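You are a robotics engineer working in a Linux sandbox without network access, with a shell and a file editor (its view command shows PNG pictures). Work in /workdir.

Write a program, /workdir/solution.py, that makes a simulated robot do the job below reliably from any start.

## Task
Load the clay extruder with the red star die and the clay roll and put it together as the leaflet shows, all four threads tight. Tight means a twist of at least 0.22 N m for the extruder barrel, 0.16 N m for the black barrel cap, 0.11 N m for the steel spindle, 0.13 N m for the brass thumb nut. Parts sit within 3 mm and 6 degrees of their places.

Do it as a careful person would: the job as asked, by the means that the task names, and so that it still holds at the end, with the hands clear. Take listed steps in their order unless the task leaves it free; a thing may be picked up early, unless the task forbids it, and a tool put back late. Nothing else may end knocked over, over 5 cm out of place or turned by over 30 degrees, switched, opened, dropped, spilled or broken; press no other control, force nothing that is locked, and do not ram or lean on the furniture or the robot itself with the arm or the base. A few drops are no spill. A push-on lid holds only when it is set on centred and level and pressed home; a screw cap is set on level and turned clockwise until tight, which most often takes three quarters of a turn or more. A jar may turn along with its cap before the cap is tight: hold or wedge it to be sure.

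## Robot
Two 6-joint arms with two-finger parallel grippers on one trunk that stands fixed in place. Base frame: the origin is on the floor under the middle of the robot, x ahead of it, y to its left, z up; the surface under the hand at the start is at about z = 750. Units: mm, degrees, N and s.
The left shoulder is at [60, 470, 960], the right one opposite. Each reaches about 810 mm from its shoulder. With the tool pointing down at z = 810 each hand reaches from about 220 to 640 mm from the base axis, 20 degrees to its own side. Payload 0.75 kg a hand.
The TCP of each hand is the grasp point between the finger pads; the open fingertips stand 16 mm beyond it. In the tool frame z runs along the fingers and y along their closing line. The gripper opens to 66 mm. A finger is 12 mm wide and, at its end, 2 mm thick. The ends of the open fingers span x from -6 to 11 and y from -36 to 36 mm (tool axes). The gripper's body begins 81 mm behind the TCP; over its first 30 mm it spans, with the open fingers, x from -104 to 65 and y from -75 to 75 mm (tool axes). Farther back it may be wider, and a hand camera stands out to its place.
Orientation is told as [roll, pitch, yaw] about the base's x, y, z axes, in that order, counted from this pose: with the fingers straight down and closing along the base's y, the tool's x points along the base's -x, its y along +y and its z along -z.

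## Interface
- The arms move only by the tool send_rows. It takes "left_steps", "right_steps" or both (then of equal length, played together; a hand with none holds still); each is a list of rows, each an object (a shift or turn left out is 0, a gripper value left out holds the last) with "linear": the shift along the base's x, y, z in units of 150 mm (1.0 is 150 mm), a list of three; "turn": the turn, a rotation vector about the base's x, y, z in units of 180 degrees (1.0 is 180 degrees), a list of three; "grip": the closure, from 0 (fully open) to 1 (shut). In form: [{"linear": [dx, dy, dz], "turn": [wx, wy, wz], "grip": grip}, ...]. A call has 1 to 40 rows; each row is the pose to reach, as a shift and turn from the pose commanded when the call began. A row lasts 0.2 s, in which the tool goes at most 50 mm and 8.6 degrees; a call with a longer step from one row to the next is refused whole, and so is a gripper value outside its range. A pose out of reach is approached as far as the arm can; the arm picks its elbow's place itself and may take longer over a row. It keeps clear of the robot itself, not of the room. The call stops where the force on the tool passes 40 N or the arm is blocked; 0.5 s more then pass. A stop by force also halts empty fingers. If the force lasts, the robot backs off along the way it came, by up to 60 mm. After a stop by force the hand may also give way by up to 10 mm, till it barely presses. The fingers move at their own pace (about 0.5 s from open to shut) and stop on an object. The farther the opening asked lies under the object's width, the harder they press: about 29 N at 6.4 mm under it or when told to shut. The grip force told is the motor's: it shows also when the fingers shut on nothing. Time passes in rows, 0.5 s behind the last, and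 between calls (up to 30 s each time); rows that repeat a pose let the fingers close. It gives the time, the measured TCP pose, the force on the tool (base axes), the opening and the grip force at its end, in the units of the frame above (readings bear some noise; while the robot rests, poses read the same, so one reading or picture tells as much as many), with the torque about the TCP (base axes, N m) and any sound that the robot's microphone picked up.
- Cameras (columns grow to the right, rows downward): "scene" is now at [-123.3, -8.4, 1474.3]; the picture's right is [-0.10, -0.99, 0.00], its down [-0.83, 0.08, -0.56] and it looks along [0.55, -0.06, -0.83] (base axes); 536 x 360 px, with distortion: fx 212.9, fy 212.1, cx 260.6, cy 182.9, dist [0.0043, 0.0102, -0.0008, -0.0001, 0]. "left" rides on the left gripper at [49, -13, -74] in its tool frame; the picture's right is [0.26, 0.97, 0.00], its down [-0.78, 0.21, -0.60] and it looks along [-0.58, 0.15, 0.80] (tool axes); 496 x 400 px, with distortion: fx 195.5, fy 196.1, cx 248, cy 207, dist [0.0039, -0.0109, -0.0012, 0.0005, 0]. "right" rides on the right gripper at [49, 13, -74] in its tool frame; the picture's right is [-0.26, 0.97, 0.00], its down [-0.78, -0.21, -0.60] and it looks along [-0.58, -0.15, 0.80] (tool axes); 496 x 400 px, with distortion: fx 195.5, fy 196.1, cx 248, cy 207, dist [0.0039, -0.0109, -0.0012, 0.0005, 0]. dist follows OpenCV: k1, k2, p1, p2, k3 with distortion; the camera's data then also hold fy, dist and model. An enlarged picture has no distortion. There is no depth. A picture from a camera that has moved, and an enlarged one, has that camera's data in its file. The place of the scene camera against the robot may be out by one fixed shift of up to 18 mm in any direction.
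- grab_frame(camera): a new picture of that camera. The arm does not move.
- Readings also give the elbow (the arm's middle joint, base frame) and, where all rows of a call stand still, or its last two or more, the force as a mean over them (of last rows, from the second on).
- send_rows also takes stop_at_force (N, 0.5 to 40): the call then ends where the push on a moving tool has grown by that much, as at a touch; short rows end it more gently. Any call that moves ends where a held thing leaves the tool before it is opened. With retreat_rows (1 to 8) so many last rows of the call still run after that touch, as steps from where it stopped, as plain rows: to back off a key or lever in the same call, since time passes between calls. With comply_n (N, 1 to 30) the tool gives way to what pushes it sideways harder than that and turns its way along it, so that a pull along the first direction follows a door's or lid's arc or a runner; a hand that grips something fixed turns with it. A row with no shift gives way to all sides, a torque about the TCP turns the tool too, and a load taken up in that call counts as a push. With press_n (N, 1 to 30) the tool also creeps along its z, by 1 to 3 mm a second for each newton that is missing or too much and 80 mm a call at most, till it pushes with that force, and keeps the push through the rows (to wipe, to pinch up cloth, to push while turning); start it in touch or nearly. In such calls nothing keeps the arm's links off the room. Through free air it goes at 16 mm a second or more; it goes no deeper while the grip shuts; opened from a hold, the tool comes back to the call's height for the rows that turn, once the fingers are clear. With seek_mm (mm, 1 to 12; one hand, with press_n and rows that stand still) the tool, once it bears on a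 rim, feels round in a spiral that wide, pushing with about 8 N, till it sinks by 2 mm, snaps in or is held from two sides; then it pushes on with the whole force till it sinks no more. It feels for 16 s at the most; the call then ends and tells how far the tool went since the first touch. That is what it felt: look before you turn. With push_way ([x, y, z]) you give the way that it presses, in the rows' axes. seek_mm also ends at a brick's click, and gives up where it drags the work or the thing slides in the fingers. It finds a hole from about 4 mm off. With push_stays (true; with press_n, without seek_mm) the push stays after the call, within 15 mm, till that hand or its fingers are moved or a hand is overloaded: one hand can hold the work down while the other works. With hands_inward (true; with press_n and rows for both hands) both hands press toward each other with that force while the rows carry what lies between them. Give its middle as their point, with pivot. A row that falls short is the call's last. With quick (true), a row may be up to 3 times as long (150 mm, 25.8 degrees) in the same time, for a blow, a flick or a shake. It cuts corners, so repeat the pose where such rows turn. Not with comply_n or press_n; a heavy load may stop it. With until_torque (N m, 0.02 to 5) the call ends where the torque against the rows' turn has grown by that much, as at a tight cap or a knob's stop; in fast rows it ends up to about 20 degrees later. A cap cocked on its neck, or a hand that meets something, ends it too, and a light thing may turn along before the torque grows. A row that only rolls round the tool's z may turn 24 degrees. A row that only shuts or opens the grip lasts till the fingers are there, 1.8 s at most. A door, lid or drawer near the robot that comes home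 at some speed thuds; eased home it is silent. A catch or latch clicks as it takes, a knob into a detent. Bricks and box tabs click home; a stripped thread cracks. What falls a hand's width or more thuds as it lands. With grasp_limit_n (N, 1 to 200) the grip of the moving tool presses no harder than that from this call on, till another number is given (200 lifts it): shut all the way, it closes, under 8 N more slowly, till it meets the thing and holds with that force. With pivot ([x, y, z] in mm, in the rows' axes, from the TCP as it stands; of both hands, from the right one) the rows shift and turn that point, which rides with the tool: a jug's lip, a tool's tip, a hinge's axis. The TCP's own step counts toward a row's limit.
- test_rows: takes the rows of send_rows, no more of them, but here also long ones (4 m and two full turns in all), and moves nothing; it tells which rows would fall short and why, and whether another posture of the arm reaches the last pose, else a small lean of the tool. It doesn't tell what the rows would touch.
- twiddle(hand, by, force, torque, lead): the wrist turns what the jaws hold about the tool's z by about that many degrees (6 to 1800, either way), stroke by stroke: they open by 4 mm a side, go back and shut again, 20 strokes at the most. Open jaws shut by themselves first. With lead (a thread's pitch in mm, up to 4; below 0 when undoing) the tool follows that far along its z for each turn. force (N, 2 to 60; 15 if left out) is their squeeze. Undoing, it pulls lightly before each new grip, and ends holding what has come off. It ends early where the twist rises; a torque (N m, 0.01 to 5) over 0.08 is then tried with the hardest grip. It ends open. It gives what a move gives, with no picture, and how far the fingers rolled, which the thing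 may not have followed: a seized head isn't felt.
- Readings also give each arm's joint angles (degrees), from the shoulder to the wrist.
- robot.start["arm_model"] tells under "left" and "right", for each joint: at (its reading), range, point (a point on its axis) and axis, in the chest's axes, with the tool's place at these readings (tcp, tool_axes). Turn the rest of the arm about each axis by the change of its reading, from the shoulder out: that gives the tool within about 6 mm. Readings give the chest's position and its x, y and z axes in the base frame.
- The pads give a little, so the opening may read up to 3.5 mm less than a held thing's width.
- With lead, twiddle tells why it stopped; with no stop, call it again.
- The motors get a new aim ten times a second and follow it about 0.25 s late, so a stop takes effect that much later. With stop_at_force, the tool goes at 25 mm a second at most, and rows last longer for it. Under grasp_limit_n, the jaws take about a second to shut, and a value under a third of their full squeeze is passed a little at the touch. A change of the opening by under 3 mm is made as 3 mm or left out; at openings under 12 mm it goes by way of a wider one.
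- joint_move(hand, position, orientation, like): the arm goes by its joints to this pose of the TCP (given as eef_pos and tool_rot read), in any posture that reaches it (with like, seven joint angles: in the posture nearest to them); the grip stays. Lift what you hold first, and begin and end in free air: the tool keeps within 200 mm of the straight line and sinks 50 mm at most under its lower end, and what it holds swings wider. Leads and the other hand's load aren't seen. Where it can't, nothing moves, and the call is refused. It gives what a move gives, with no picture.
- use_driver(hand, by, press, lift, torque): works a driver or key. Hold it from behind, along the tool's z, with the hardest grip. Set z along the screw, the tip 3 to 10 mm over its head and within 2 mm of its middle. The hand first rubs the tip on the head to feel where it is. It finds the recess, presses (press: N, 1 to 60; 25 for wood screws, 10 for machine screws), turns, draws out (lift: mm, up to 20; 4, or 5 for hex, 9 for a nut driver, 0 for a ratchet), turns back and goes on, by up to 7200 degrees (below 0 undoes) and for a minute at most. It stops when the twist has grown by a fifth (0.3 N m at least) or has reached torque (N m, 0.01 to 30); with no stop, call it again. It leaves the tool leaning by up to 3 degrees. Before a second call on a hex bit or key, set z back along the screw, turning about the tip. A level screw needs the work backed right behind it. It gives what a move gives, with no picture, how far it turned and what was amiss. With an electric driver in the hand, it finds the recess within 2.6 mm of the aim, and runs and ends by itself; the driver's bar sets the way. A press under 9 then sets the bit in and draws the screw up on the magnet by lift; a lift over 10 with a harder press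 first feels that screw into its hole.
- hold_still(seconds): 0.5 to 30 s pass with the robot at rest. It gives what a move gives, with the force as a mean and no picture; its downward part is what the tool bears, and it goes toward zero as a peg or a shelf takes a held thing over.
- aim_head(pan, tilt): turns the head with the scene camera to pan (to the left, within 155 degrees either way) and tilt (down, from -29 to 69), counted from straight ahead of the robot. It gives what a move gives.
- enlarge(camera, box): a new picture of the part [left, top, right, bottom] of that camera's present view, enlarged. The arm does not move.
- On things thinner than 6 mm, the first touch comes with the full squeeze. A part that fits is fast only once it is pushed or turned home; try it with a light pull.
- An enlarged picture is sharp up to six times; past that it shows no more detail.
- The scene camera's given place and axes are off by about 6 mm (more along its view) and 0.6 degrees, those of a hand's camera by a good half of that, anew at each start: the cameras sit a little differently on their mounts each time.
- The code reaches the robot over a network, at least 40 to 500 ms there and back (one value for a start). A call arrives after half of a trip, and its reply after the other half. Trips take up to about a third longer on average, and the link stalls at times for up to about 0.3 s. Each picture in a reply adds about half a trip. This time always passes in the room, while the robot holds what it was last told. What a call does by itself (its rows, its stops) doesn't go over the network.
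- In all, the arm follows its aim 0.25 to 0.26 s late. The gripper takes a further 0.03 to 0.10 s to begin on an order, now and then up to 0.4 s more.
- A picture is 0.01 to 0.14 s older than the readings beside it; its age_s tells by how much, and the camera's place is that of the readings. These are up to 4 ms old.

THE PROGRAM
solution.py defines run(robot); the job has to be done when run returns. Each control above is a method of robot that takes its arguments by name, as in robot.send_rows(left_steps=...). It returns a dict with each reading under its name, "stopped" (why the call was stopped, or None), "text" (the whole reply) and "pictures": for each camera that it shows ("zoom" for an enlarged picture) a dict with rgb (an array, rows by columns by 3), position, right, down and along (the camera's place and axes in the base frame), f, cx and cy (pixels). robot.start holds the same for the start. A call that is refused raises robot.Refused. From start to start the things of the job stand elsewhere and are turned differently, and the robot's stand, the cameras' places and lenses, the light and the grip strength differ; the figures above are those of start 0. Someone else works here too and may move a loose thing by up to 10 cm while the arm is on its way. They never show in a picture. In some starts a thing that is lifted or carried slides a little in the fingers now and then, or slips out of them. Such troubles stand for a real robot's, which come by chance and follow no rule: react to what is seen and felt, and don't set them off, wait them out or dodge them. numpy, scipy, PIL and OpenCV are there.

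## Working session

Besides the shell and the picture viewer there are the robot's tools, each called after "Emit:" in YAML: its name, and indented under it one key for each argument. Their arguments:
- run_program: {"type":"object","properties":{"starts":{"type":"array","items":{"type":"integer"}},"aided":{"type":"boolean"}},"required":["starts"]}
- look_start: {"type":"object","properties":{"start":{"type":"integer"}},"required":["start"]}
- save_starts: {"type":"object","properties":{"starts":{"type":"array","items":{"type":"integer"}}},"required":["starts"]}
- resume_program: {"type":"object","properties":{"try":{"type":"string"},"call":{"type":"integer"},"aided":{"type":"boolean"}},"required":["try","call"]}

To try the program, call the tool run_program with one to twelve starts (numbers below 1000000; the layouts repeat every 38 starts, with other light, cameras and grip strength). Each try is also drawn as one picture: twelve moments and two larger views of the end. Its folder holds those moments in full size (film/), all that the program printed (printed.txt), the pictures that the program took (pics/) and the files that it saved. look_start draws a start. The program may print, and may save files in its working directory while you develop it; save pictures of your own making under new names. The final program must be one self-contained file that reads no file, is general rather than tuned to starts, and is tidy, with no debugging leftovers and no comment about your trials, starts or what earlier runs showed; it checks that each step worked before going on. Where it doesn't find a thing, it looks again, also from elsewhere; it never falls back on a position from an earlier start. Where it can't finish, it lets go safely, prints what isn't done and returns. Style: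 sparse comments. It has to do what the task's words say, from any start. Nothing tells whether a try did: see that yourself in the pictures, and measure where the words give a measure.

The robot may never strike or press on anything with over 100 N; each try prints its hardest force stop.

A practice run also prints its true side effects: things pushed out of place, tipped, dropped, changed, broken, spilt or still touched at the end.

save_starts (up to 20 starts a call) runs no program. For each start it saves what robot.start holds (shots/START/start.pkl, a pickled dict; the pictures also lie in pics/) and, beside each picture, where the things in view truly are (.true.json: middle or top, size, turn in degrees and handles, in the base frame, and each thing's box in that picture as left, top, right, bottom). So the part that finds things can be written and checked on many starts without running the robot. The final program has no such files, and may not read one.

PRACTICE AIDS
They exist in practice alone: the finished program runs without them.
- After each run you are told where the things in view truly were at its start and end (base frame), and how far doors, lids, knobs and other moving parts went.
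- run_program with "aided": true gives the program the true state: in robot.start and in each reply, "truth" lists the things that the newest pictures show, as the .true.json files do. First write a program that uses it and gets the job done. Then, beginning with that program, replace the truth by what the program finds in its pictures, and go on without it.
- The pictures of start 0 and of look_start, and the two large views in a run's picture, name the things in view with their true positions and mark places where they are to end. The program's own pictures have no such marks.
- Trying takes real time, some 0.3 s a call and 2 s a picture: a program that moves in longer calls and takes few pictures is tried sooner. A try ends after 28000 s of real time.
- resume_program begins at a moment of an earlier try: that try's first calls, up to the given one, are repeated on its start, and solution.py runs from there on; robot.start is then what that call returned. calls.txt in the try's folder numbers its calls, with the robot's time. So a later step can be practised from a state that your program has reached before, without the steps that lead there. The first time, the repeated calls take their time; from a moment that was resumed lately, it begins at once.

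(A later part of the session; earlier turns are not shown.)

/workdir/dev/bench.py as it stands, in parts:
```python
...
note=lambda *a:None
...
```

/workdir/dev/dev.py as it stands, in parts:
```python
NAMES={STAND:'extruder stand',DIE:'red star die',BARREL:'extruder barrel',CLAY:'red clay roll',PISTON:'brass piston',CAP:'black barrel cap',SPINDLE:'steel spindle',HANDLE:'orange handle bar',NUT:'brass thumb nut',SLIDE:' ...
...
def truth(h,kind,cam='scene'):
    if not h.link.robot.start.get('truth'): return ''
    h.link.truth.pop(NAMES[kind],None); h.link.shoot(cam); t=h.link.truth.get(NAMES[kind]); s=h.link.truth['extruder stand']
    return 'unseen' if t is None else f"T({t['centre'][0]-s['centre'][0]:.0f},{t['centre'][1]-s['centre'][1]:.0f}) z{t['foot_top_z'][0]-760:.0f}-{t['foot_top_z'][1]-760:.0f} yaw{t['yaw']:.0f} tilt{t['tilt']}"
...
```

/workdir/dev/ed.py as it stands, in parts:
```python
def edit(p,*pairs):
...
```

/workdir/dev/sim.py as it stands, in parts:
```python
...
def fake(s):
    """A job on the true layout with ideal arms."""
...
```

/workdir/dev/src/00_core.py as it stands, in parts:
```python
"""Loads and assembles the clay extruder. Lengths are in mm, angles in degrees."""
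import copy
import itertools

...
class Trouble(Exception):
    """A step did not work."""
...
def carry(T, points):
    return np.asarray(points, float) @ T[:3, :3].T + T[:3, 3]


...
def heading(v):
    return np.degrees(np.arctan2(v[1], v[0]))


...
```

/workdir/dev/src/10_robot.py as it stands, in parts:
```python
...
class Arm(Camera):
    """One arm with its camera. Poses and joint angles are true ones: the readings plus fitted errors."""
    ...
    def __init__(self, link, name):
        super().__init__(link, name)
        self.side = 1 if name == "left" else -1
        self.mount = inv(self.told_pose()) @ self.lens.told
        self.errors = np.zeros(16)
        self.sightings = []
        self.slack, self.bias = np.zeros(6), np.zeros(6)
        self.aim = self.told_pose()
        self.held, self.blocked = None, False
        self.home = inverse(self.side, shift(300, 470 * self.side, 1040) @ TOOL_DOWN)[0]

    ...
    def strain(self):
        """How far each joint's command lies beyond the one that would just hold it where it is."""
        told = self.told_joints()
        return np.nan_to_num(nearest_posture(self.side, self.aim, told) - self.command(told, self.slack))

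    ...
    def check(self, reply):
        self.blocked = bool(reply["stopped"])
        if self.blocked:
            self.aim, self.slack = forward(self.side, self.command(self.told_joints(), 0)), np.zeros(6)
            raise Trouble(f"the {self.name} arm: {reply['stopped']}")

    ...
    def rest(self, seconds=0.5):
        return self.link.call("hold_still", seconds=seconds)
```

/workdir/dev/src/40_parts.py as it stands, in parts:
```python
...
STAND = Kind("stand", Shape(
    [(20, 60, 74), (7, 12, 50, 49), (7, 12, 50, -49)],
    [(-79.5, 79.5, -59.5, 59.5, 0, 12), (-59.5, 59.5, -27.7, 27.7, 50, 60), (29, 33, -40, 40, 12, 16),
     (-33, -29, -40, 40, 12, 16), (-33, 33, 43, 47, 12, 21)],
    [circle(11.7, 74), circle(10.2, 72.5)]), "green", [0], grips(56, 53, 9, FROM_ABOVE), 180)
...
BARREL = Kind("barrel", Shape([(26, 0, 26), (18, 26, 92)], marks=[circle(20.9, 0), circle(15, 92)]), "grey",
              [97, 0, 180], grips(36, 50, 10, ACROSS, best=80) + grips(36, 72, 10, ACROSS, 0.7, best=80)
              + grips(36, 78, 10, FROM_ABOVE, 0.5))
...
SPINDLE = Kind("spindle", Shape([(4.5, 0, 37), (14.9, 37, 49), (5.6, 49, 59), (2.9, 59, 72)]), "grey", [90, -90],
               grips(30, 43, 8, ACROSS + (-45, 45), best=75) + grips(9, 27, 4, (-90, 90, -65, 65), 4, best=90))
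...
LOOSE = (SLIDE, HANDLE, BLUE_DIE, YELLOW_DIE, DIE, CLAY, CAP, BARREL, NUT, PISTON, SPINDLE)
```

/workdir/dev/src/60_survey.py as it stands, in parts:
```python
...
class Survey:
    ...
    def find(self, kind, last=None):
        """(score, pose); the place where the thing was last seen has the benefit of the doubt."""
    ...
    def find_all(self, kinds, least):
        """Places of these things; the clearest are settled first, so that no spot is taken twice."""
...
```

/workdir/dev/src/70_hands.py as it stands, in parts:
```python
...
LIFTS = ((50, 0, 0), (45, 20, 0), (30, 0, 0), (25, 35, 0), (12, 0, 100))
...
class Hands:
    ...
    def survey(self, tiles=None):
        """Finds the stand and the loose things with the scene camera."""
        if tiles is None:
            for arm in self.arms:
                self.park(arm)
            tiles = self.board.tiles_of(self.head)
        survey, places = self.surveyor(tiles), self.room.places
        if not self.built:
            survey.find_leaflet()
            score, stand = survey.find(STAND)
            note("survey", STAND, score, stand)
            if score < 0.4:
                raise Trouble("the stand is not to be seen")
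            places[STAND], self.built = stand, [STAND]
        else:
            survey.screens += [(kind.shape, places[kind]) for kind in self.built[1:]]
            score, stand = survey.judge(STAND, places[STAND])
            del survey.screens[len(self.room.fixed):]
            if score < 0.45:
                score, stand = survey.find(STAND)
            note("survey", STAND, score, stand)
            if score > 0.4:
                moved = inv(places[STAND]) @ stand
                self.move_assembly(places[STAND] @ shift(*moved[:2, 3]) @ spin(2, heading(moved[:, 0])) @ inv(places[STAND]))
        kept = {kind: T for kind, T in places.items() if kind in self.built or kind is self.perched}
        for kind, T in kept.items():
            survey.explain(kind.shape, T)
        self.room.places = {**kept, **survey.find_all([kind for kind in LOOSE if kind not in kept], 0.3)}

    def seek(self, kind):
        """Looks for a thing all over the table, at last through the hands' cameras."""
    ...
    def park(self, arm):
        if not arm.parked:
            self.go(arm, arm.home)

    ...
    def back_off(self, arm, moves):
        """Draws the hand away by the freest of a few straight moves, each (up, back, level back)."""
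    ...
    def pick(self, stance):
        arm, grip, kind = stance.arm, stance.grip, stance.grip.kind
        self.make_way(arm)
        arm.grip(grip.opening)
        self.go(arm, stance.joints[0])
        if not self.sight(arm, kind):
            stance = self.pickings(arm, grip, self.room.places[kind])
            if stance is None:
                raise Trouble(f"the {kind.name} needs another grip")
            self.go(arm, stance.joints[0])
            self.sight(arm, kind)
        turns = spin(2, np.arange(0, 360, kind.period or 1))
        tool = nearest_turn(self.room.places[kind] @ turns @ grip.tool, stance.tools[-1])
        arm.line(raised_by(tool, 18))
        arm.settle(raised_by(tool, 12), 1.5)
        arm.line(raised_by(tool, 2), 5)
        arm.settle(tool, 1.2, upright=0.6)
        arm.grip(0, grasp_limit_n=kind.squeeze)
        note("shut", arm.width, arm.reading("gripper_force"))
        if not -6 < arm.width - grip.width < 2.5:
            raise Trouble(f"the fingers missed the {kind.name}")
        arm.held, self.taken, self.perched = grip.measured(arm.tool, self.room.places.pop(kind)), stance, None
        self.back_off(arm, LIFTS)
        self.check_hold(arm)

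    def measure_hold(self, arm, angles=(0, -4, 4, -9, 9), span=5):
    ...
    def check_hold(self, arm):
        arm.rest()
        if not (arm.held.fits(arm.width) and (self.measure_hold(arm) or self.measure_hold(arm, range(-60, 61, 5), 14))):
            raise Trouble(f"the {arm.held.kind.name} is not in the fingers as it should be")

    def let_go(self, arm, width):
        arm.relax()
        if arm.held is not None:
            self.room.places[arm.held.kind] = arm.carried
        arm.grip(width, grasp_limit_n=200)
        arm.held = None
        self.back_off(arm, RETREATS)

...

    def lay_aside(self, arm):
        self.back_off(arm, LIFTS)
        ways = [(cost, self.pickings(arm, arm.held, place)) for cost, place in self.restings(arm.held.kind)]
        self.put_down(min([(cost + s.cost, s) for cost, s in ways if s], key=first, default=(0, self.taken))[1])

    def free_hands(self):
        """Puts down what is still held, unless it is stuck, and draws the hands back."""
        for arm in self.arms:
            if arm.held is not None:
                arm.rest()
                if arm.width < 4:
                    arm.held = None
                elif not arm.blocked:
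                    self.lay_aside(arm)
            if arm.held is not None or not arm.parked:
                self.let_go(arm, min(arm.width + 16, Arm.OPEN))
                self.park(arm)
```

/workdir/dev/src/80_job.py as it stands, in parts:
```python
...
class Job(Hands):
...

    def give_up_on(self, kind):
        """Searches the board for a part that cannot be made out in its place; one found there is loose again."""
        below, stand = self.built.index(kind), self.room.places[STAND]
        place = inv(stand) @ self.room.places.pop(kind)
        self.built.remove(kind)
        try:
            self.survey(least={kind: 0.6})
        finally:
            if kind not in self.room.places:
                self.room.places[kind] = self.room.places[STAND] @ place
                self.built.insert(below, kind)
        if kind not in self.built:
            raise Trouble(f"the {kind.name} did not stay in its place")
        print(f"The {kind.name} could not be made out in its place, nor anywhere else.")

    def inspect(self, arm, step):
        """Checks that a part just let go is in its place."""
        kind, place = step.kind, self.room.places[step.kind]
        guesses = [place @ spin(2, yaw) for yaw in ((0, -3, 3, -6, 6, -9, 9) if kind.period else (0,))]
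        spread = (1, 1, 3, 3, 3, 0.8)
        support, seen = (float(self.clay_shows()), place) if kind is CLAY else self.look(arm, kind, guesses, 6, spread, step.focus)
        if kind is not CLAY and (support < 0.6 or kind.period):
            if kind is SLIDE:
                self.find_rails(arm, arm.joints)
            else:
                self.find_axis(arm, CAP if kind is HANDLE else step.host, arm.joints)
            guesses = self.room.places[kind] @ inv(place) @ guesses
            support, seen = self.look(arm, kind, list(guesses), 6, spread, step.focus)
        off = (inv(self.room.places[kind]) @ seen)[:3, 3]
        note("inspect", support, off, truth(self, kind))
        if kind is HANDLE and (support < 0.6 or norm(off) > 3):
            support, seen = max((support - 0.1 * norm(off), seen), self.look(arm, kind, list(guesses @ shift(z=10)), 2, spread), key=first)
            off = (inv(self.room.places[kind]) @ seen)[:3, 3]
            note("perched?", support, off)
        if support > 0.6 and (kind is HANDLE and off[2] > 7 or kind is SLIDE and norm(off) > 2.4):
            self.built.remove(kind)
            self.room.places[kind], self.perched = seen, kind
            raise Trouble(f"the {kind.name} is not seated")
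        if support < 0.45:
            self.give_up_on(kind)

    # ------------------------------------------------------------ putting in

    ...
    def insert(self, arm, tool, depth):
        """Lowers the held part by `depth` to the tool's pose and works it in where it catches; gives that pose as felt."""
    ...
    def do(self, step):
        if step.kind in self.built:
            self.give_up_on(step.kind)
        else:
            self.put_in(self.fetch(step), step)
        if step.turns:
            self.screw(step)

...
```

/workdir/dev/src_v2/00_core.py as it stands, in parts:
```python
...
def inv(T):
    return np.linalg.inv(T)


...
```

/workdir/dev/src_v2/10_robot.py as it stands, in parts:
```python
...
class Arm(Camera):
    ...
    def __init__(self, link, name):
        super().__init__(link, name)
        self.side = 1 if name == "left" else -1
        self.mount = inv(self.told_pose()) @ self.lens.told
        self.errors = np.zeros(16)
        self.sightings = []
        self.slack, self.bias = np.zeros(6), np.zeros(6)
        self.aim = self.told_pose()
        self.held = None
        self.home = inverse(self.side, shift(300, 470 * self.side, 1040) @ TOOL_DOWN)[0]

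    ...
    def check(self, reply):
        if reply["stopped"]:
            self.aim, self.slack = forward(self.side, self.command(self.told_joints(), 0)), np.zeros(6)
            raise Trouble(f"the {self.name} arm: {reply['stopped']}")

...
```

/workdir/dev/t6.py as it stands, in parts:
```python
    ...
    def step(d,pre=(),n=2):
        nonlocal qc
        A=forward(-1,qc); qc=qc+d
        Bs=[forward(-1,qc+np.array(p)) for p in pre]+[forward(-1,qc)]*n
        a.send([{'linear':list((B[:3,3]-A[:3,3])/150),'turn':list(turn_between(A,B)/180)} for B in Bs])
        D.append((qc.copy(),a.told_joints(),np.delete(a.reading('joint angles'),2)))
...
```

```bash
cd /workdir/dev; for f in build.py hooks.py dev.py t15.py ed.py sim.py bench.py par.sh last.sh dv.py rl.py; do echo "#### $f"; cat $f; done
```

```text
#### build.py
import sys,glob,os
d=os.path.dirname(os.path.abspath(__file__))
src=''.join(open(f).read() for f in sorted(glob.glob(d+'/src/*.py')))
open(d+'/lib.py','w').write(src)
extra=''.join('\n'+open(d+'/'+f).read() for f in sys.argv[1:])
open(d+'/../solution.py','w').write(src+extra)
#### hooks.py
import pickle, time, os
np.set_printoptions(precision=2,suppress=True,linewidth=200)
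_LOG=open('log.txt','w')
def log(*a):
    print(*[round(x,2) if isinstance(x,float) else x for x in a],file=_LOG,flush=True)
_call=Link.call
def _c(self,name,**k):
    self.count=getattr(self,'count',0)+1
    r=_call(self,name,**k)
    if 'truth' in r:
        self.truth=getattr(self,'truth',{t['name']:t for t in self.robot.start.get('truth',[])}); self.truth.update({t['name']:t for t in r['truth']})
    if r.get('stopped') or name in('twiddle',): log('   #',self.count,name,'stopped:',r.get('stopped'))
    extra=[l for l in r['text'].split('\n') if not l.startswith(('left_','right_','chest','head','time_s','taken')) and 'times;' not in l and 'stops so far' not in l and not l.startswith('stopped') and 'joints allow' not in l]
    if extra: log('   #',self.count,name,extra)
    return r
Link.call=_c
def _gs(self):
    d=dict(self.__dict__); d.pop('robot'); d['state']={k:v for k,v in d['state'].items() if k!='pictures'}; return d
Link.__getstate__=_gs
class _P(pickle.Pickler):
    def persistent_id(self,o):
        if isinstance(o,(Kind,Solid)): return next((n for n,v in globals().items() if v is o and n.isupper()),None)
        return o.__name__ if isinstance(o,type) and globals().get(o.__name__) is o else None
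    def reducer_override(self,o):
        t=type(o)
        if not isinstance(o,(type,tuple)) and globals().get(t.__name__) is t and t.__module__==__name__:
            st=o.__getstate__(); return (object.__new__,(t,),st)
        return NotImplemented
def dump(o,n):
    with open(n,'wb') as f: _P(f).dump(o)
def load(n):
    u=type('U',(pickle.Unpickler,),{'persistent_load':lambda s,i:globals()[i]})(open(n,'rb')); return u.load()
def resume(robot,f):
    st=load(f); link=st[0]; link.robot=robot; link.state.update(robot.start); link.count=getattr(link,'count',0)
    return st
def truth_pose(link,board,name):
    b=link.truth['extruder ware board']; t=link.truth[name]
    W=board.frame@inv(pose([b['centre'][0],b['centre'][1],760],(0,0,b['yaw']+90)))
    return W@pose(t['centre'],(0,0,t['yaw']))
def overlay(view,items,scale=1,screens=()):
    im=cv2.resize(view.rgb,None,fx=scale,fy=scale,interpolation=cv2.INTER_CUBIC)
    for k,(shape,T) in enumerate(items):
        uv=drawn(shape,T,view,screens)[1]
        for p in (uv+.5)*scale-.5: cv2.circle(im,(int(p[0]*16),int(p[1]*16)),18,[(0,255,255),(255,0,255),(0,255,0)][k%3],-1,cv2.LINE_AA,4)
    return im
#### dev.py
NAMES={STAND:'extruder stand',DIE:'red star die',BARREL:'extruder barrel',CLAY:'red clay roll',PISTON:'brass piston',CAP:'black barrel cap',SPINDLE:'steel spindle',HANDLE:'orange handle bar',NUT:'brass thumb nut',SLIDE:'white catch slide',BLUE_DIE:'blue round die',YELLOW_DIE:'yellow square die'}
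JOB=[None]; PICS=[0]; _SV=[]
def true_place(link,board,kind):
    t=link.truth[NAMES[kind]]; T=truth_pose(link,board,NAMES[kind])
    if kind is SLIDE: T=T@spin(2,90)
    tilt=t.get('tilt',0)
    if tilt>60: T=T@spin(1,-tilt if kind is SPINDLE else tilt)
    return T@pose(-kind.shape.middle)
def truth(h,kind,cam='scene'):
    if not h.link.robot.start.get('truth'): return ''
    h.link.truth.pop(NAMES[kind],None); h.link.shoot(cam); t=h.link.truth.get(NAMES[kind]); s=h.link.truth['extruder stand']
    return 'unseen' if t is None else f"T({t['centre'][0]-s['centre'][0]:.0f},{t['centre'][1]-s['centre'][1]:.0f}) z{t['foot_top_z'][0]-760:.0f}-{t['foot_top_z'][1]-760:.0f} yaw{t['yaw']:.0f} tilt{t['tilt']}"
def note(*a):
    h=JOB[0]
    if a[0]=='survey':
        k,sc,T=a[1:]; d=''
        if T is not None and NAMES[k] in getattr(h.link,'truth',{}):
            e=norm((carry(T,k.shape.middle)-carry(true_place(h.link,h.board,k),k.shape.middle))); d=f'[{e:.0f}]' if e>4 else ''
        _SV.append(f"{k.name.split()[-1][:3]}{sc:.2f}{d}"); return
    if _SV: log('survey',*_SV); _SV.clear()
    log(f"{getattr(h.link,'count',0)}|{h.link.state['time_s']:.0f}" if h else '',*[x.name if isinstance(x,Kind) else x for x in a])
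def snap(view,items,tag,screens=()):
    cv2.imwrite(f'v{PICS[0]:03d}_{tag}.jpg',overlay(view,items,screens=screens)[...,::-1]); PICS[0]+=1
_look=Hands.look
def _l(self,arm,kind,guesses,*a,**k):
    sh=arm.close_up; got=[]
    arm.close_up=lambda *p,**q:(got.append(sh(*p,**q)),got[-1])[1]
    try: s,T=_look(self,arm,kind,guesses,*a,**k)
    finally: del arm.close_up
    note('look',f'v{PICS[0]}',kind,round(s,2),turn_between(guesses[0],T).round(1),(carry(T,kind.shape.middle)-carry(guesses[0],kind.shape.middle)).round(1))
    if got and got[0] is not None:
        sc=self.screens(arm,[kind]); snap(got[0],[(kind.shape,T)],kind.name.split()[-1],sc)
        v=copy.copy(got[0]); [v.__dict__.pop(n,None) for n in ('shading','fields')]; dump((v,sc,kind,guesses,a,k,s,T),f'v{PICS[0]-1:03d}.pkl')
    return s,T
Hands.look=_l
_Sinit=Survey.__init__
def _si(self,room,view,wood):
    _Sinit(self,room,view,wood); cv2.imwrite(f'v{PICS[0]:03d}_survey.jpg',view.rgb[...,::-1]); dump((copy.copy(view).__dict__.__class__({k:v for k,v in view.__dict__.items() if k not in('shading','fields')}),wood,room.frame,list(room.fixed),dict(room.places),list(JOB[0].built) if JOB[0] else [],getattr(JOB[0].link,'truth',None) if JOB[0] else None),f's{PICS[0]:03d}.pkl'); PICS[0]+=1
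Survey.__init__=_si
def save(h,name): dump((h.link,h),name+'.pkl'); note('SAVED',name)
def cont(robot,f):
    h=resume(robot,'/workdir/runs/'+f+'.pkl')[1]; JOB[0]=h; return h
#### t15.py
def run(robot):
    h=JOB[0]=Job(robot); h.start(50); save(h,'start')
    try:
        for step in STEPS:
            h.finish(step); save(h,step.kind.name.split()[-1])
    except Trouble as e: print('FAILED',e)
    h.free_hands(); note('END',*[truth(h,s.kind) for s in STEPS])
#### ed.py
def edit(p,*pairs):
    p='/workdir/dev/src/'+p; s=open(p).read()
    for a,b in pairs:
        if isinstance(a,tuple):
            i=s.index(a[0]); j=s.index(a[1],i) if a[1] else len(s); s=s[:i]+b+s[j:]
        else:
            assert s.count(a)==1,(p,a,s.count(a)); s=s.replace(a,b)
    open(p,'w').write(s)
#### sim.py
exec(open('/workdir/dev/dv.py').read()); exec(open('/workdir/dev/dev.py').read())
import glob,json
def fake(s):
    """A job on the true layout with ideal arms."""
    st=pickle.load(open(f'/workdir/shots/{s}/start.pkl','rb')); rb=type('R',(),{'start':st})
    h=Job(rb); h.link.truth={}
    for g in glob.glob(f'/workdir/shots/{s}/pics/*.true.json'):
        T=json.load(open(g))
        for t in (T if isinstance(T,list) else T['things']): h.link.truth.setdefault(t['name'],t)
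    b=h.link.truth['extruder ware board']; h.board=type('B',(),{'frame':pose([*b['centre'][:2],760],(0,0,b['yaw']+90))})
    h.room=Room(h.board.frame,h.arms); h.built=[STAND]
    l=h.link.truth.get('extruder leaflet'); h.room.fixed.append((LEAFLET,pose([*l['centre'][:2],750],(0,0,l['yaw']+90))@shift(-68) if l else h.board.frame@shift(205,0,-10)))
    for k in NAMES:
        if NAMES[k] in h.link.truth: h.room.places[k]=true_place(h.link,h.board,k)
    return h
if __name__=='__main__':
  note=lambda *a:None
  for s in eval(sys.argv[1]):
    h=fake(s); o=[]; t0=time.time()
    for step in STEPS:
        k=step.kind; r=k.name.split()[-1][:3]+':'
        try:
            if k not in h.room.places: raise Trouble('unseen')
            if k is HANDLE: h.square=float(sys.argv[2]) if len(sys.argv)>2 else 0.
            for n in range(3):
                t,d=h.plan(step); r+=f"{t.arm.name[0]}{t.grip.pitch}"+(f"x{t.grip.tool[0,3]:.0f}" if abs(t.grip.tool[0,3])>12 else '')+f"({t.cost:.0f}"
                if d is None: r+=f",{h.placings(t.arm,t.grip,step).cost:.0f})"; break
                r+=')>'; h.room.places[k]=d.tools[-1]@inv(d.grip.tool)
            if step.turns: h.room.places[k]=h.goal(k,step.seat); w=h.strokes(step); r+=f"S{w.arm.name[0]}{w.grip.pitch}/{5*len(w.tools)-5}"
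        except Trouble as e: r+='!!'+str(e)[:22]
        h.room.places[k]=h.goal(k,step.seat); o.append(r); h.tried=[]
    print(s,' '.join(o),round(time.time()-t0),flush=True)
#### bench.py
exec(open('/workdir/dev/dv.py').read()); exec(open('/workdir/dev/dev.py').read())
import glob,json
note=lambda *a:None
def cases(which='*'):
    """(name, view, wood, room, built, true places)"""
    for f in sorted(glob.glob('/workdir/runs/012_start*/tiles.pkl')):
        name=f.split('/')[3]
        if which not in('*','first') and which not in name: continue
        s=int(f.split('start')[1].split('/')[0]); st=load(f); link=st[0]; board=[x for x in st if isinstance(x,Board)][0]
        for g in glob.glob(f'/workdir/shots/{s}/pics/*.true.json'):
            T=json.load(open(g))
            for t in (T if isinstance(T,list) else T['things']): link.truth.setdefault(t['name'],t)
        view=top_view(board.tiles,board.frame)
        yield name,view,np.median(view.rgb[250:550,300:1060][woody(view.rgb[250:550,300:1060])],0),Room(board.frame,()),[],{k:true_place(link,board,k) for k in NAMES if NAMES[k] in link.truth}
    for f in sorted(glob.glob('/workdir/runs/0[3-9]*/s0*.pkl')+glob.glob('/workdir/runs/[1-9]*/s0*.pkl')):
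        name=f[14:-4]
        if which=='first' and not name.endswith('s000') or which not in('*','first') and which not in name: continue
        try: d,wood,frame,fixed,places,built,truth_=load(f)
        except Exception as e: continue
        view=object.__new__(View); view.__dict__.update(d); room=Room(frame,()); room.fixed=fixed; room.places=places
        link=type('L',(),{'truth':truth_}); board=type('B',(),{'frame':frame})
        if truth_: yield name,view,wood,room,built,{k:true_place(link,board,k) for k in NAMES if NAMES[k] in truth_}
def run_case(view,wood,room,built,true):
    sv=Survey(room,view,wood); out={}
    if not built:
        sv.find_leaflet(); sc,T=sv.find(STAND)[:2]; out[STAND]=(sc,T); sv.explain(STAND.shape,T)
    for k in built: sv.explain(k.shape,room.places[k])
    room.places={}
    scores={}
    global note
    note=lambda tag,k,sc,T:scores.__setitem__(k,sc)
    for k,T in sv.find_all([k for k in LOOSE if k not in built],0.3).items(): out[k]=(scores[k],T)
    return sv,out
if __name__=='__main__':
  for n,(name,view,wood,room,built,true) in enumerate(cases(sys.argv[1])):
    if len(sys.argv)>2 and n%2!=int(sys.argv[2]): continue
    t0=time.time(); sv,out=run_case(view,wood,room,built,true); o=[]
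    for k in [STAND]*(not built)+[k for k in LOOSE if k not in built]:
        nm=k.name.split()[-1][:3] if 'die' not in k.name else k.name[:3]
        if k not in out: o.append(nm+'MISS'); continue
        sc,T=out[k]; e=norm(carry(T,k.shape.middle)-carry(true[k],k.shape.middle)) if k in true else 0
        if e>4 or sc<0.7: o.append(f"{nm}{sc:.2f}"+(f"[{e:.0f}]" if e>4 else ''))
    print(name,*o,f"{time.time()-t0:.0f}s",flush=True)
#### par.sh
#!/bin/bash
export OMP_NUM_THREADS=1 OPENBLAS_NUM_THREADS=1
(python3 $1 "$2" 0 > /tmp/b0.txt 2>&1 &  python3 $1 "$2" 1 > /tmp/b1.txt 2>&1; wait); cat /tmp/b0.txt /tmp/b1.txt | sort
#### last.sh
#!/bin/bash
# last.sh RUNPREFIX [grep pattern] ; prints a compact log
cd /workdir/runs; d=$(ls -d ${1:-[0-9]}* | tail -1); echo $d; grep -E "${2:-.}" $d/log.txt | grep -vE "${X:-settle|cal (left|right)|down 0}" | sed 's/ \+/ /g; s/\[ /[/g; s/ \]/]/g' | cut -c1-${W:-170} | tail -n +${F:-1} | tail -${N:-150}
#### dv.py
import os
os.makedirs('/tmp/dv',exist_ok=True); _cwd=os.getcwd(); os.chdir('/tmp/dv')
exec(''.join(open(f).read() for f in sorted(__import__('glob').glob('/workdir/dev/src/*.py')))); exec(open('/workdir/dev/hooks.py').read()); os.chdir(_cwd)
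import sys; sys.path.insert(0,"/workdir/dev")
from mont import mont
#### rl.py
exec(open('/workdir/dev/dv.py').read()); exec(open('/workdir/dev/dev.py').read())
import glob
def relook(f):
    d=load(f); v,sc,kind,guesses,a,k,s,T=d[:8]
    span,spread=a[:2]; across=k.get('across',UP)
    found=[T for _,T in search(kind.shape,guesses,v,sc,span,0.6,across=across)[:3]]
    fits=[fit_shape(kind.shape,G,v,sc,spread,(2.5,1.5,.8,.4)) for G in found+guesses[:1]]
    return d,fits
if __name__=='__main__':
    fs=[]
    for n in sys.argv[2:]:
        d,fits=relook(f'/workdir/runs/{sys.argv[1]}/v{int(n):03d}.pkl'); v,sc,kind,guesses,a,k,s,T=d[:8]; s2,T2=max(fits,key=first); m=kind.shape.middle
        print(n,kind.name,'old',round(s,2),'new',np.round([f[0] for f in fits],2),turn_between(guesses[0],T2).round(1),(carry(T2,m)-carry(guesses[0],m)).round(1))
        cv2.imwrite(f'/tmp/r{n}.jpg',overlay(v,[(kind.shape,T2),(kind.shape,guesses[0])],screens=sc)[...,::-1]); fs.append(f'/tmp/r{n}.jpg')
    os.system('python3 /workdir/dev/mont.py 4 0.7 '+' '.join(fs))
```

```bash
cd /workdir/dev; cat > /tmp/e1.py <<'EOF'
import sys; sys.path.insert(0,'/workdir/dev')
from ed import edit
edit('00_core.py',("import copy\n","import contextlib\nimport copy\n"))
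edit('10_robot.py',
("        self.held, self.blocked = None, False\n","        self.held = None\n"),
("""        self.blocked = bool(reply["stopped"])
        if self.blocked:
""","""        if reply["stopped"]:
"""))
edit('70_hands.py',
("""        self.room.places = {**kept, **survey.find_all([kind for kind in LOOSE if kind not in kept], 0.3)}
""","""        self.room.places = {**kept, **survey.find_all([kind for kind in LOOSE if kind not in kept], 0.3)}
        return survey
"""),
("""        self.back_off(arm, LIFTS)
        self.check_hold(arm)
""","""        self.lift(arm)
        self.check_hold(arm)

    def lift(self, arm):
        self.back_off(arm, LIFTS)
        note("lift", arm.strain())
        if np.abs(arm.strain()[:3]).max() > 2.8:
            self.let_go(arm, arm.held.opening)
            raise Trouble("what the hand took does not come free")
"""),
("""    def lay_aside(self, arm):
        self.back_off(arm, LIFTS)
""","""    def lay_aside(self, arm):
        self.lift(arm)
"""),
(("    def free_hands(self):",None),'''    def free_hands(self):
        """Puts down what is still held, unless it is stuck, and draws the hands back."""
        for arm in self.arms:
            for _ in range(2):
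                if arm.held is not None:
                    arm.rest()
                    if arm.width < 4:
                        arm.held = None
                    else:
                        with contextlib.suppress(Trouble):
                            self.lay_aside(arm)
            if arm.held is not None or not arm.parked:
                self.let_go(arm, min(arm.width + 16, Arm.OPEN))
                self.park(arm)
'''))
edit('80_job.py',
(("    def give_up_on(self, kind):","    def inspect("),'''    def check_not_fallen(self, kind):
        """Searches the board for a part that should be in its place; one found there is loose again."""
        score, place = self.survey().find(kind)
        note("fallen?", kind, score)
        if score > 0.6:
            self.built.remove(kind)
            self.room.places[kind] = place
            raise Trouble(f"the {kind.name} did not stay in its place")

'''),
("""            self.give_up_on(kind)

""","""            self.check_not_fallen(kind)
            print(f"The {kind.name} was put in, but cannot be made out in its place, nor anywhere else.")

"""),
("self.give_up_on(step.kind)","self.check_not_fallen(step.kind)"))
EOF
python3 /tmp/e1.py; sed -i 's/Room(board.frame,())/Room(board.frame,())/; s/room.fixed=fixed;/room.fixed=[x for x in fixed if x[0].radius<400 or x[0] is LEAFLET];/' bench.py; time python3 sim.py 0,1,2,7,11,16
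```

```text
0 die:l-15(2,1) bar:l-90(2,1)Sl-28/120 rol:l-28(2,1) pis:l28(1,2) cap:r-40(2,2)Sl-40/120 spi:r105(1,2)Sl-40/90 bar:r-52x-39(4,2) nut:r-40(3,2)Sl-40/90 sli:r0(1)>r-40x-52(2,2) 10
1 die:l-40(2,1) bar:l-90(1,2)Sr-40/90 rol:r-40(2,1) pis:l-40(3,2) cap:r-40(2,2)Sr-40/70 spi:r-90(1,2)Sr-90/90 bar:r-52x-39(3,2) nut:r-40(3,2)Sl-52/70 sli:l-52x-53(3,2) 6
2 die:l-40(2,1) bar:l-90(2,2)Sr-15/120 rol:l-40(2,2) pis:l-40(3,2) cap:r-15(1,2)Sr-28/120 spi:r-90(1,1)Sr-40/120 bar:r28(1,2) nut:r-28(2,1)Sr-40/90 sli:r-40x-52(3,2) 8
7 die:l-28(2,1) bar:l-90(2,2)Sr-15/120 rol:l-40(2,1) pis:l28(1,3) cap:r-15(1,2)Sr-40/120 spi:r-90(1,2)Sr-40/120 bar:r28(1,2) nut:r-28(3,2)Sr-40/90 sli:l0(1)>l-52x-53(2,8) 10
11 die:r-40(4,1) bar:l90(1)>r-90(1,1)Sr0/120 rol:r0(1,1) pis:l0(1)>r0(2,2) cap:r0(1,1)Sr0/120 spi:r-90(1,1)Sr0/120 bar:r0(2,1) nut:r0(1,1)Sr0/120 sli:r-40x-52(2,1) 35
16 die:l-40(2,1) bar:l-90(1,2)Sl-40/50 rol:l-40(2,2) pis:l-40(3,2) cap:r-52(3,3)Sl-90/70 spi:r-90(5,3)Sl-90/90 bar:r0(1)>l-52x-39(4,2) nut:l-52(6,2)Sl-52/50 sli:l-40x-52(2,2) 8
real	1m17.657s
user	1m23.545s
sys	0m0.268s
```

```bash
cd /workdir/dev; time ./par.sh bench.py first
```

```text
012_start0 7s
012_start1 sli0.68 7s
012_start11 9s
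012_start13 5s
012_start16 7s
012_start18 pis0.56 11s
012_start2 bar0.66 cap0.67 6s
012_start3 cap0.49 10s
012_start4 bar0.57 8s
012_start7 9s
012_start8 bar0.63 7s
012_start9 cap0.68 10s
030_start6/s000 4s
031_start11/s000 8s
031_start2/s000 bar0.69 cap0.69[7] 8s
031_start6/s000 4s
032_start1/s000 8s
032_start2/s000 sli0.68 bar0.68 cap0.69[7] 8s
032_start6/s000 4s
032_start8/s000 bar0.61 cap0.67 spi0.68 7s
033_start0/s000 red0.87[6] 7s
033_start1/s000 red0.98[4] 7s
033_start11/s000 bar0.69 11s
033_start2/s000 bar0.67 cap0.69[7] nut0.69[4] 6s
033_start6/s000 5s
033_start8/s000 spi0.70 6s
real	1m52.595s
user	3m33.492s
sys	0m1.349s
```

```bash
cd /workdir/dev; cat > /tmp/l.py <<'EOF'
exec(open('/workdir/dev/sim.py').read().split("if __name__")[0])
for s in range(20):
    h=fake(s); F=h.board.frame; o=[]
    for k,T in h.room.places.items():
        m=carry(inv(F),carry(T,k.shape.middle)); t=h.link.truth[NAMES[k]]
        o.append(f"{k.name.split()[-1][:3] if 'die' not in k.name else k.name[0]}({m[0]:.0f},{m[1]:.0f}"+(f",y{heading((inv(F)@T)[:3,0]):.0f}" if k is STAND else '')+(f",t{t.get('tilt',0):.0f}" if t.get('tilt',0)>3 and k not in (BARREL,SPINDLE) else '')+')')
    print(s,f"B({F[0,3]:.0f},{F[1,3]:.0f},{heading(F[:3,0]):.0f})",*o)
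EOF
python3 /tmp/l.py
```

```text
0 B(440,30,0) sta(60,0,y-90) r(-172,79,t6) bar(46,333) rol(-19,171) pis(-173,292,t27) cap(32,-337) spi(-141,-278) bar(-62,-251) nut(38,-237) sli(-89,-76) b(-95,160) y(-95,310)
1 B(490,-20,0) sta(60,0,y-90) r(-171,252,t6) bar(-20,329) rol(-82,104) pis(90,277) cap(9,-144) spi(114,-294) bar(31,-309) nut(-154,-111) sli(86,156) b(-95,160) y(-95,310)
2 B(440,-70,0) sta(60,0,y-90) r(54,232) bar(44,129) rol(122,215) pis(-23,306) cap(68,-317) spi(-151,-111) bar(-29,-247) nut(-170,60,t30) sli(-95,0) b(-95,160) y(-95,310)
3 B(440,130,0) sta(60,0,y-90) r(119,297) bar(97,126) rol(114,234) pis(-84,236) cap(-156,-91) spi(-16,-309) bar(51,-245) nut(21,-125) sli(-79,64) b(-95,160) y(-95,310)
4 B(440,30,0) sta(60,0,y-90) r(82,313) bar(9,251) rol(101,224) pis(-171,209,t33) cap(56,-353) spi(44,-113) bar(71,-232) nut(-51,-90) sli(-130,20) b(-95,160) y(-95,310)
5 B(490,30,0) sta(60,0,y-90) r(81,311) bar(21,143) rol(79,215) pis(-178,268) cap(81,-190) spi(20,-326) bar(-45,-122) nut(-52,-224) sli(-149,-186) b(-95,160) y(-95,310)
6 B(440,30,0) sta(60,0,y-90) r(115,226) bar(66,126) rol(87,309) pis(-15,120) cap(124,-123) spi(-142,-298) bar(-75,-166) nut(158,-261) sli(-117,63) b(-95,160) y(-95,310)
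7 B(432,37,1) sta(44,-75,y76) r(-31,257) bar(-18,343) rol(129,214) pis(-115,105) cap(115,-330) spi(101,-212) bar(-134,-274) nut(-49,-224) sli(38,158) b(-94,161) y(-94,311)
8 B(490,80,0) sta(60,0,y-90) r(-8,192) bar(62,337) rol(-17,295) pis(63,169) cap(-173,-266,t19) spi(66,-128) bar(-15,-334) nut(-170,-174,t28) sli(-34,-213) b(-95,160) y(-95,310)
9 B(490,80,0) sta(60,0,y-90) r(-27,258) bar(-11,342) rol(98,-138) pis(-130,249) cap(-152,-278) spi(36,-231) bar(124,-356) nut(-22,-288) sli(-114,-76) b(-95,160) y(-95,310)
10 B(440,-70,0) sta(60,0,y-90) r(-61,106) bar(94,271) rol(-12,319) pis(-173,152,t28) cap(7,-318) spi(57,-129) bar(-138,-271) nut(-71,-101) sli(-73,10) b(-95,160) y(-95,310)
11 B(428,-21,1) sta(8,-316,y-170) r(32,134) bar(122,276) rol(-155,-66) pis(-19,206) cap(54,-197) spi(-55,-129) bar(-119,-154) nut(-56,-200) sli(-83,67) b(-94,161) y(-93,311)
12 B(490,-20,0) sta(60,38,y-74) r(32,354) bar(120,191) rol(-156,94) pis(3,231) cap(91,-356) spi(13,-220) bar(-150,-126) nut(95,-110) sli(-79,32) b(-95,160) y(-95,310)
13 B(440,30,0) sta(74,72,y-73) r(5,317) bar(77,335) rol(17,-125) pis(-100,219) cap(-52,-157) spi(144,-318) bar(-3,-321) nut(35,-187) sli(-80,-70) b(-95,160) y(-95,310)
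14 B(440,30,0) sta(60,0,y-90) r(-30,142) bar(-30,234) rol(129,109) pis(31,299) cap(-66,-276) spi(138,-340) bar(-129,-138) nut(-41,-194) sli(-146,-12) b(-95,160) y(-95,310)
15 B(490,80,0) sta(60,0,y-90) r(67,255) bar(79,139) rol(76,201) pis(-179,276) cap(31,-214) spi(-49,-265) bar(-137,-219) nut(-179,-82) sli(-86,-56) b(-95,160) y(-95,310)
16 B(540,30,0) sta(60,0,y-90) r(-174,221,t5) bar(70,223) rol(-39,306) pis(109,164) cap(-26,-136) spi(186,-297) bar(-128,-236) nut(-172,-32,t26) sli(-80,54) b(-95,160) y(-95,310)
17 B(440,80,0) sta(60,0,y-90) r(12,161) bar(115,166) rol(102,259) pis(-58,96) cap(32,-174) spi(61,-260) bar(-128,-278) nut(10,-296) sli(-130,-139) b(-95,160) y(-95,310)
18 B(490,-20,0) sta(60,0,y-90) r(-37,186) bar(-88,57) rol(2,343) pis(19,285) cap(193,-282) spi(-146,-262) bar(-49,-206) nut(-37,-298) sli(-88,-82) b(-95,160) y(-95,310)
19 B(490,-20,0) sta(60,0,y-90) r(131,278) bar(-27,318) rol(134,164) pis(-179,142) cap(35,-159) spi(-181,-234) bar(10,-316) nut(-40,-121) sli(-120,5) b(-95,160) y(-95,310)
```

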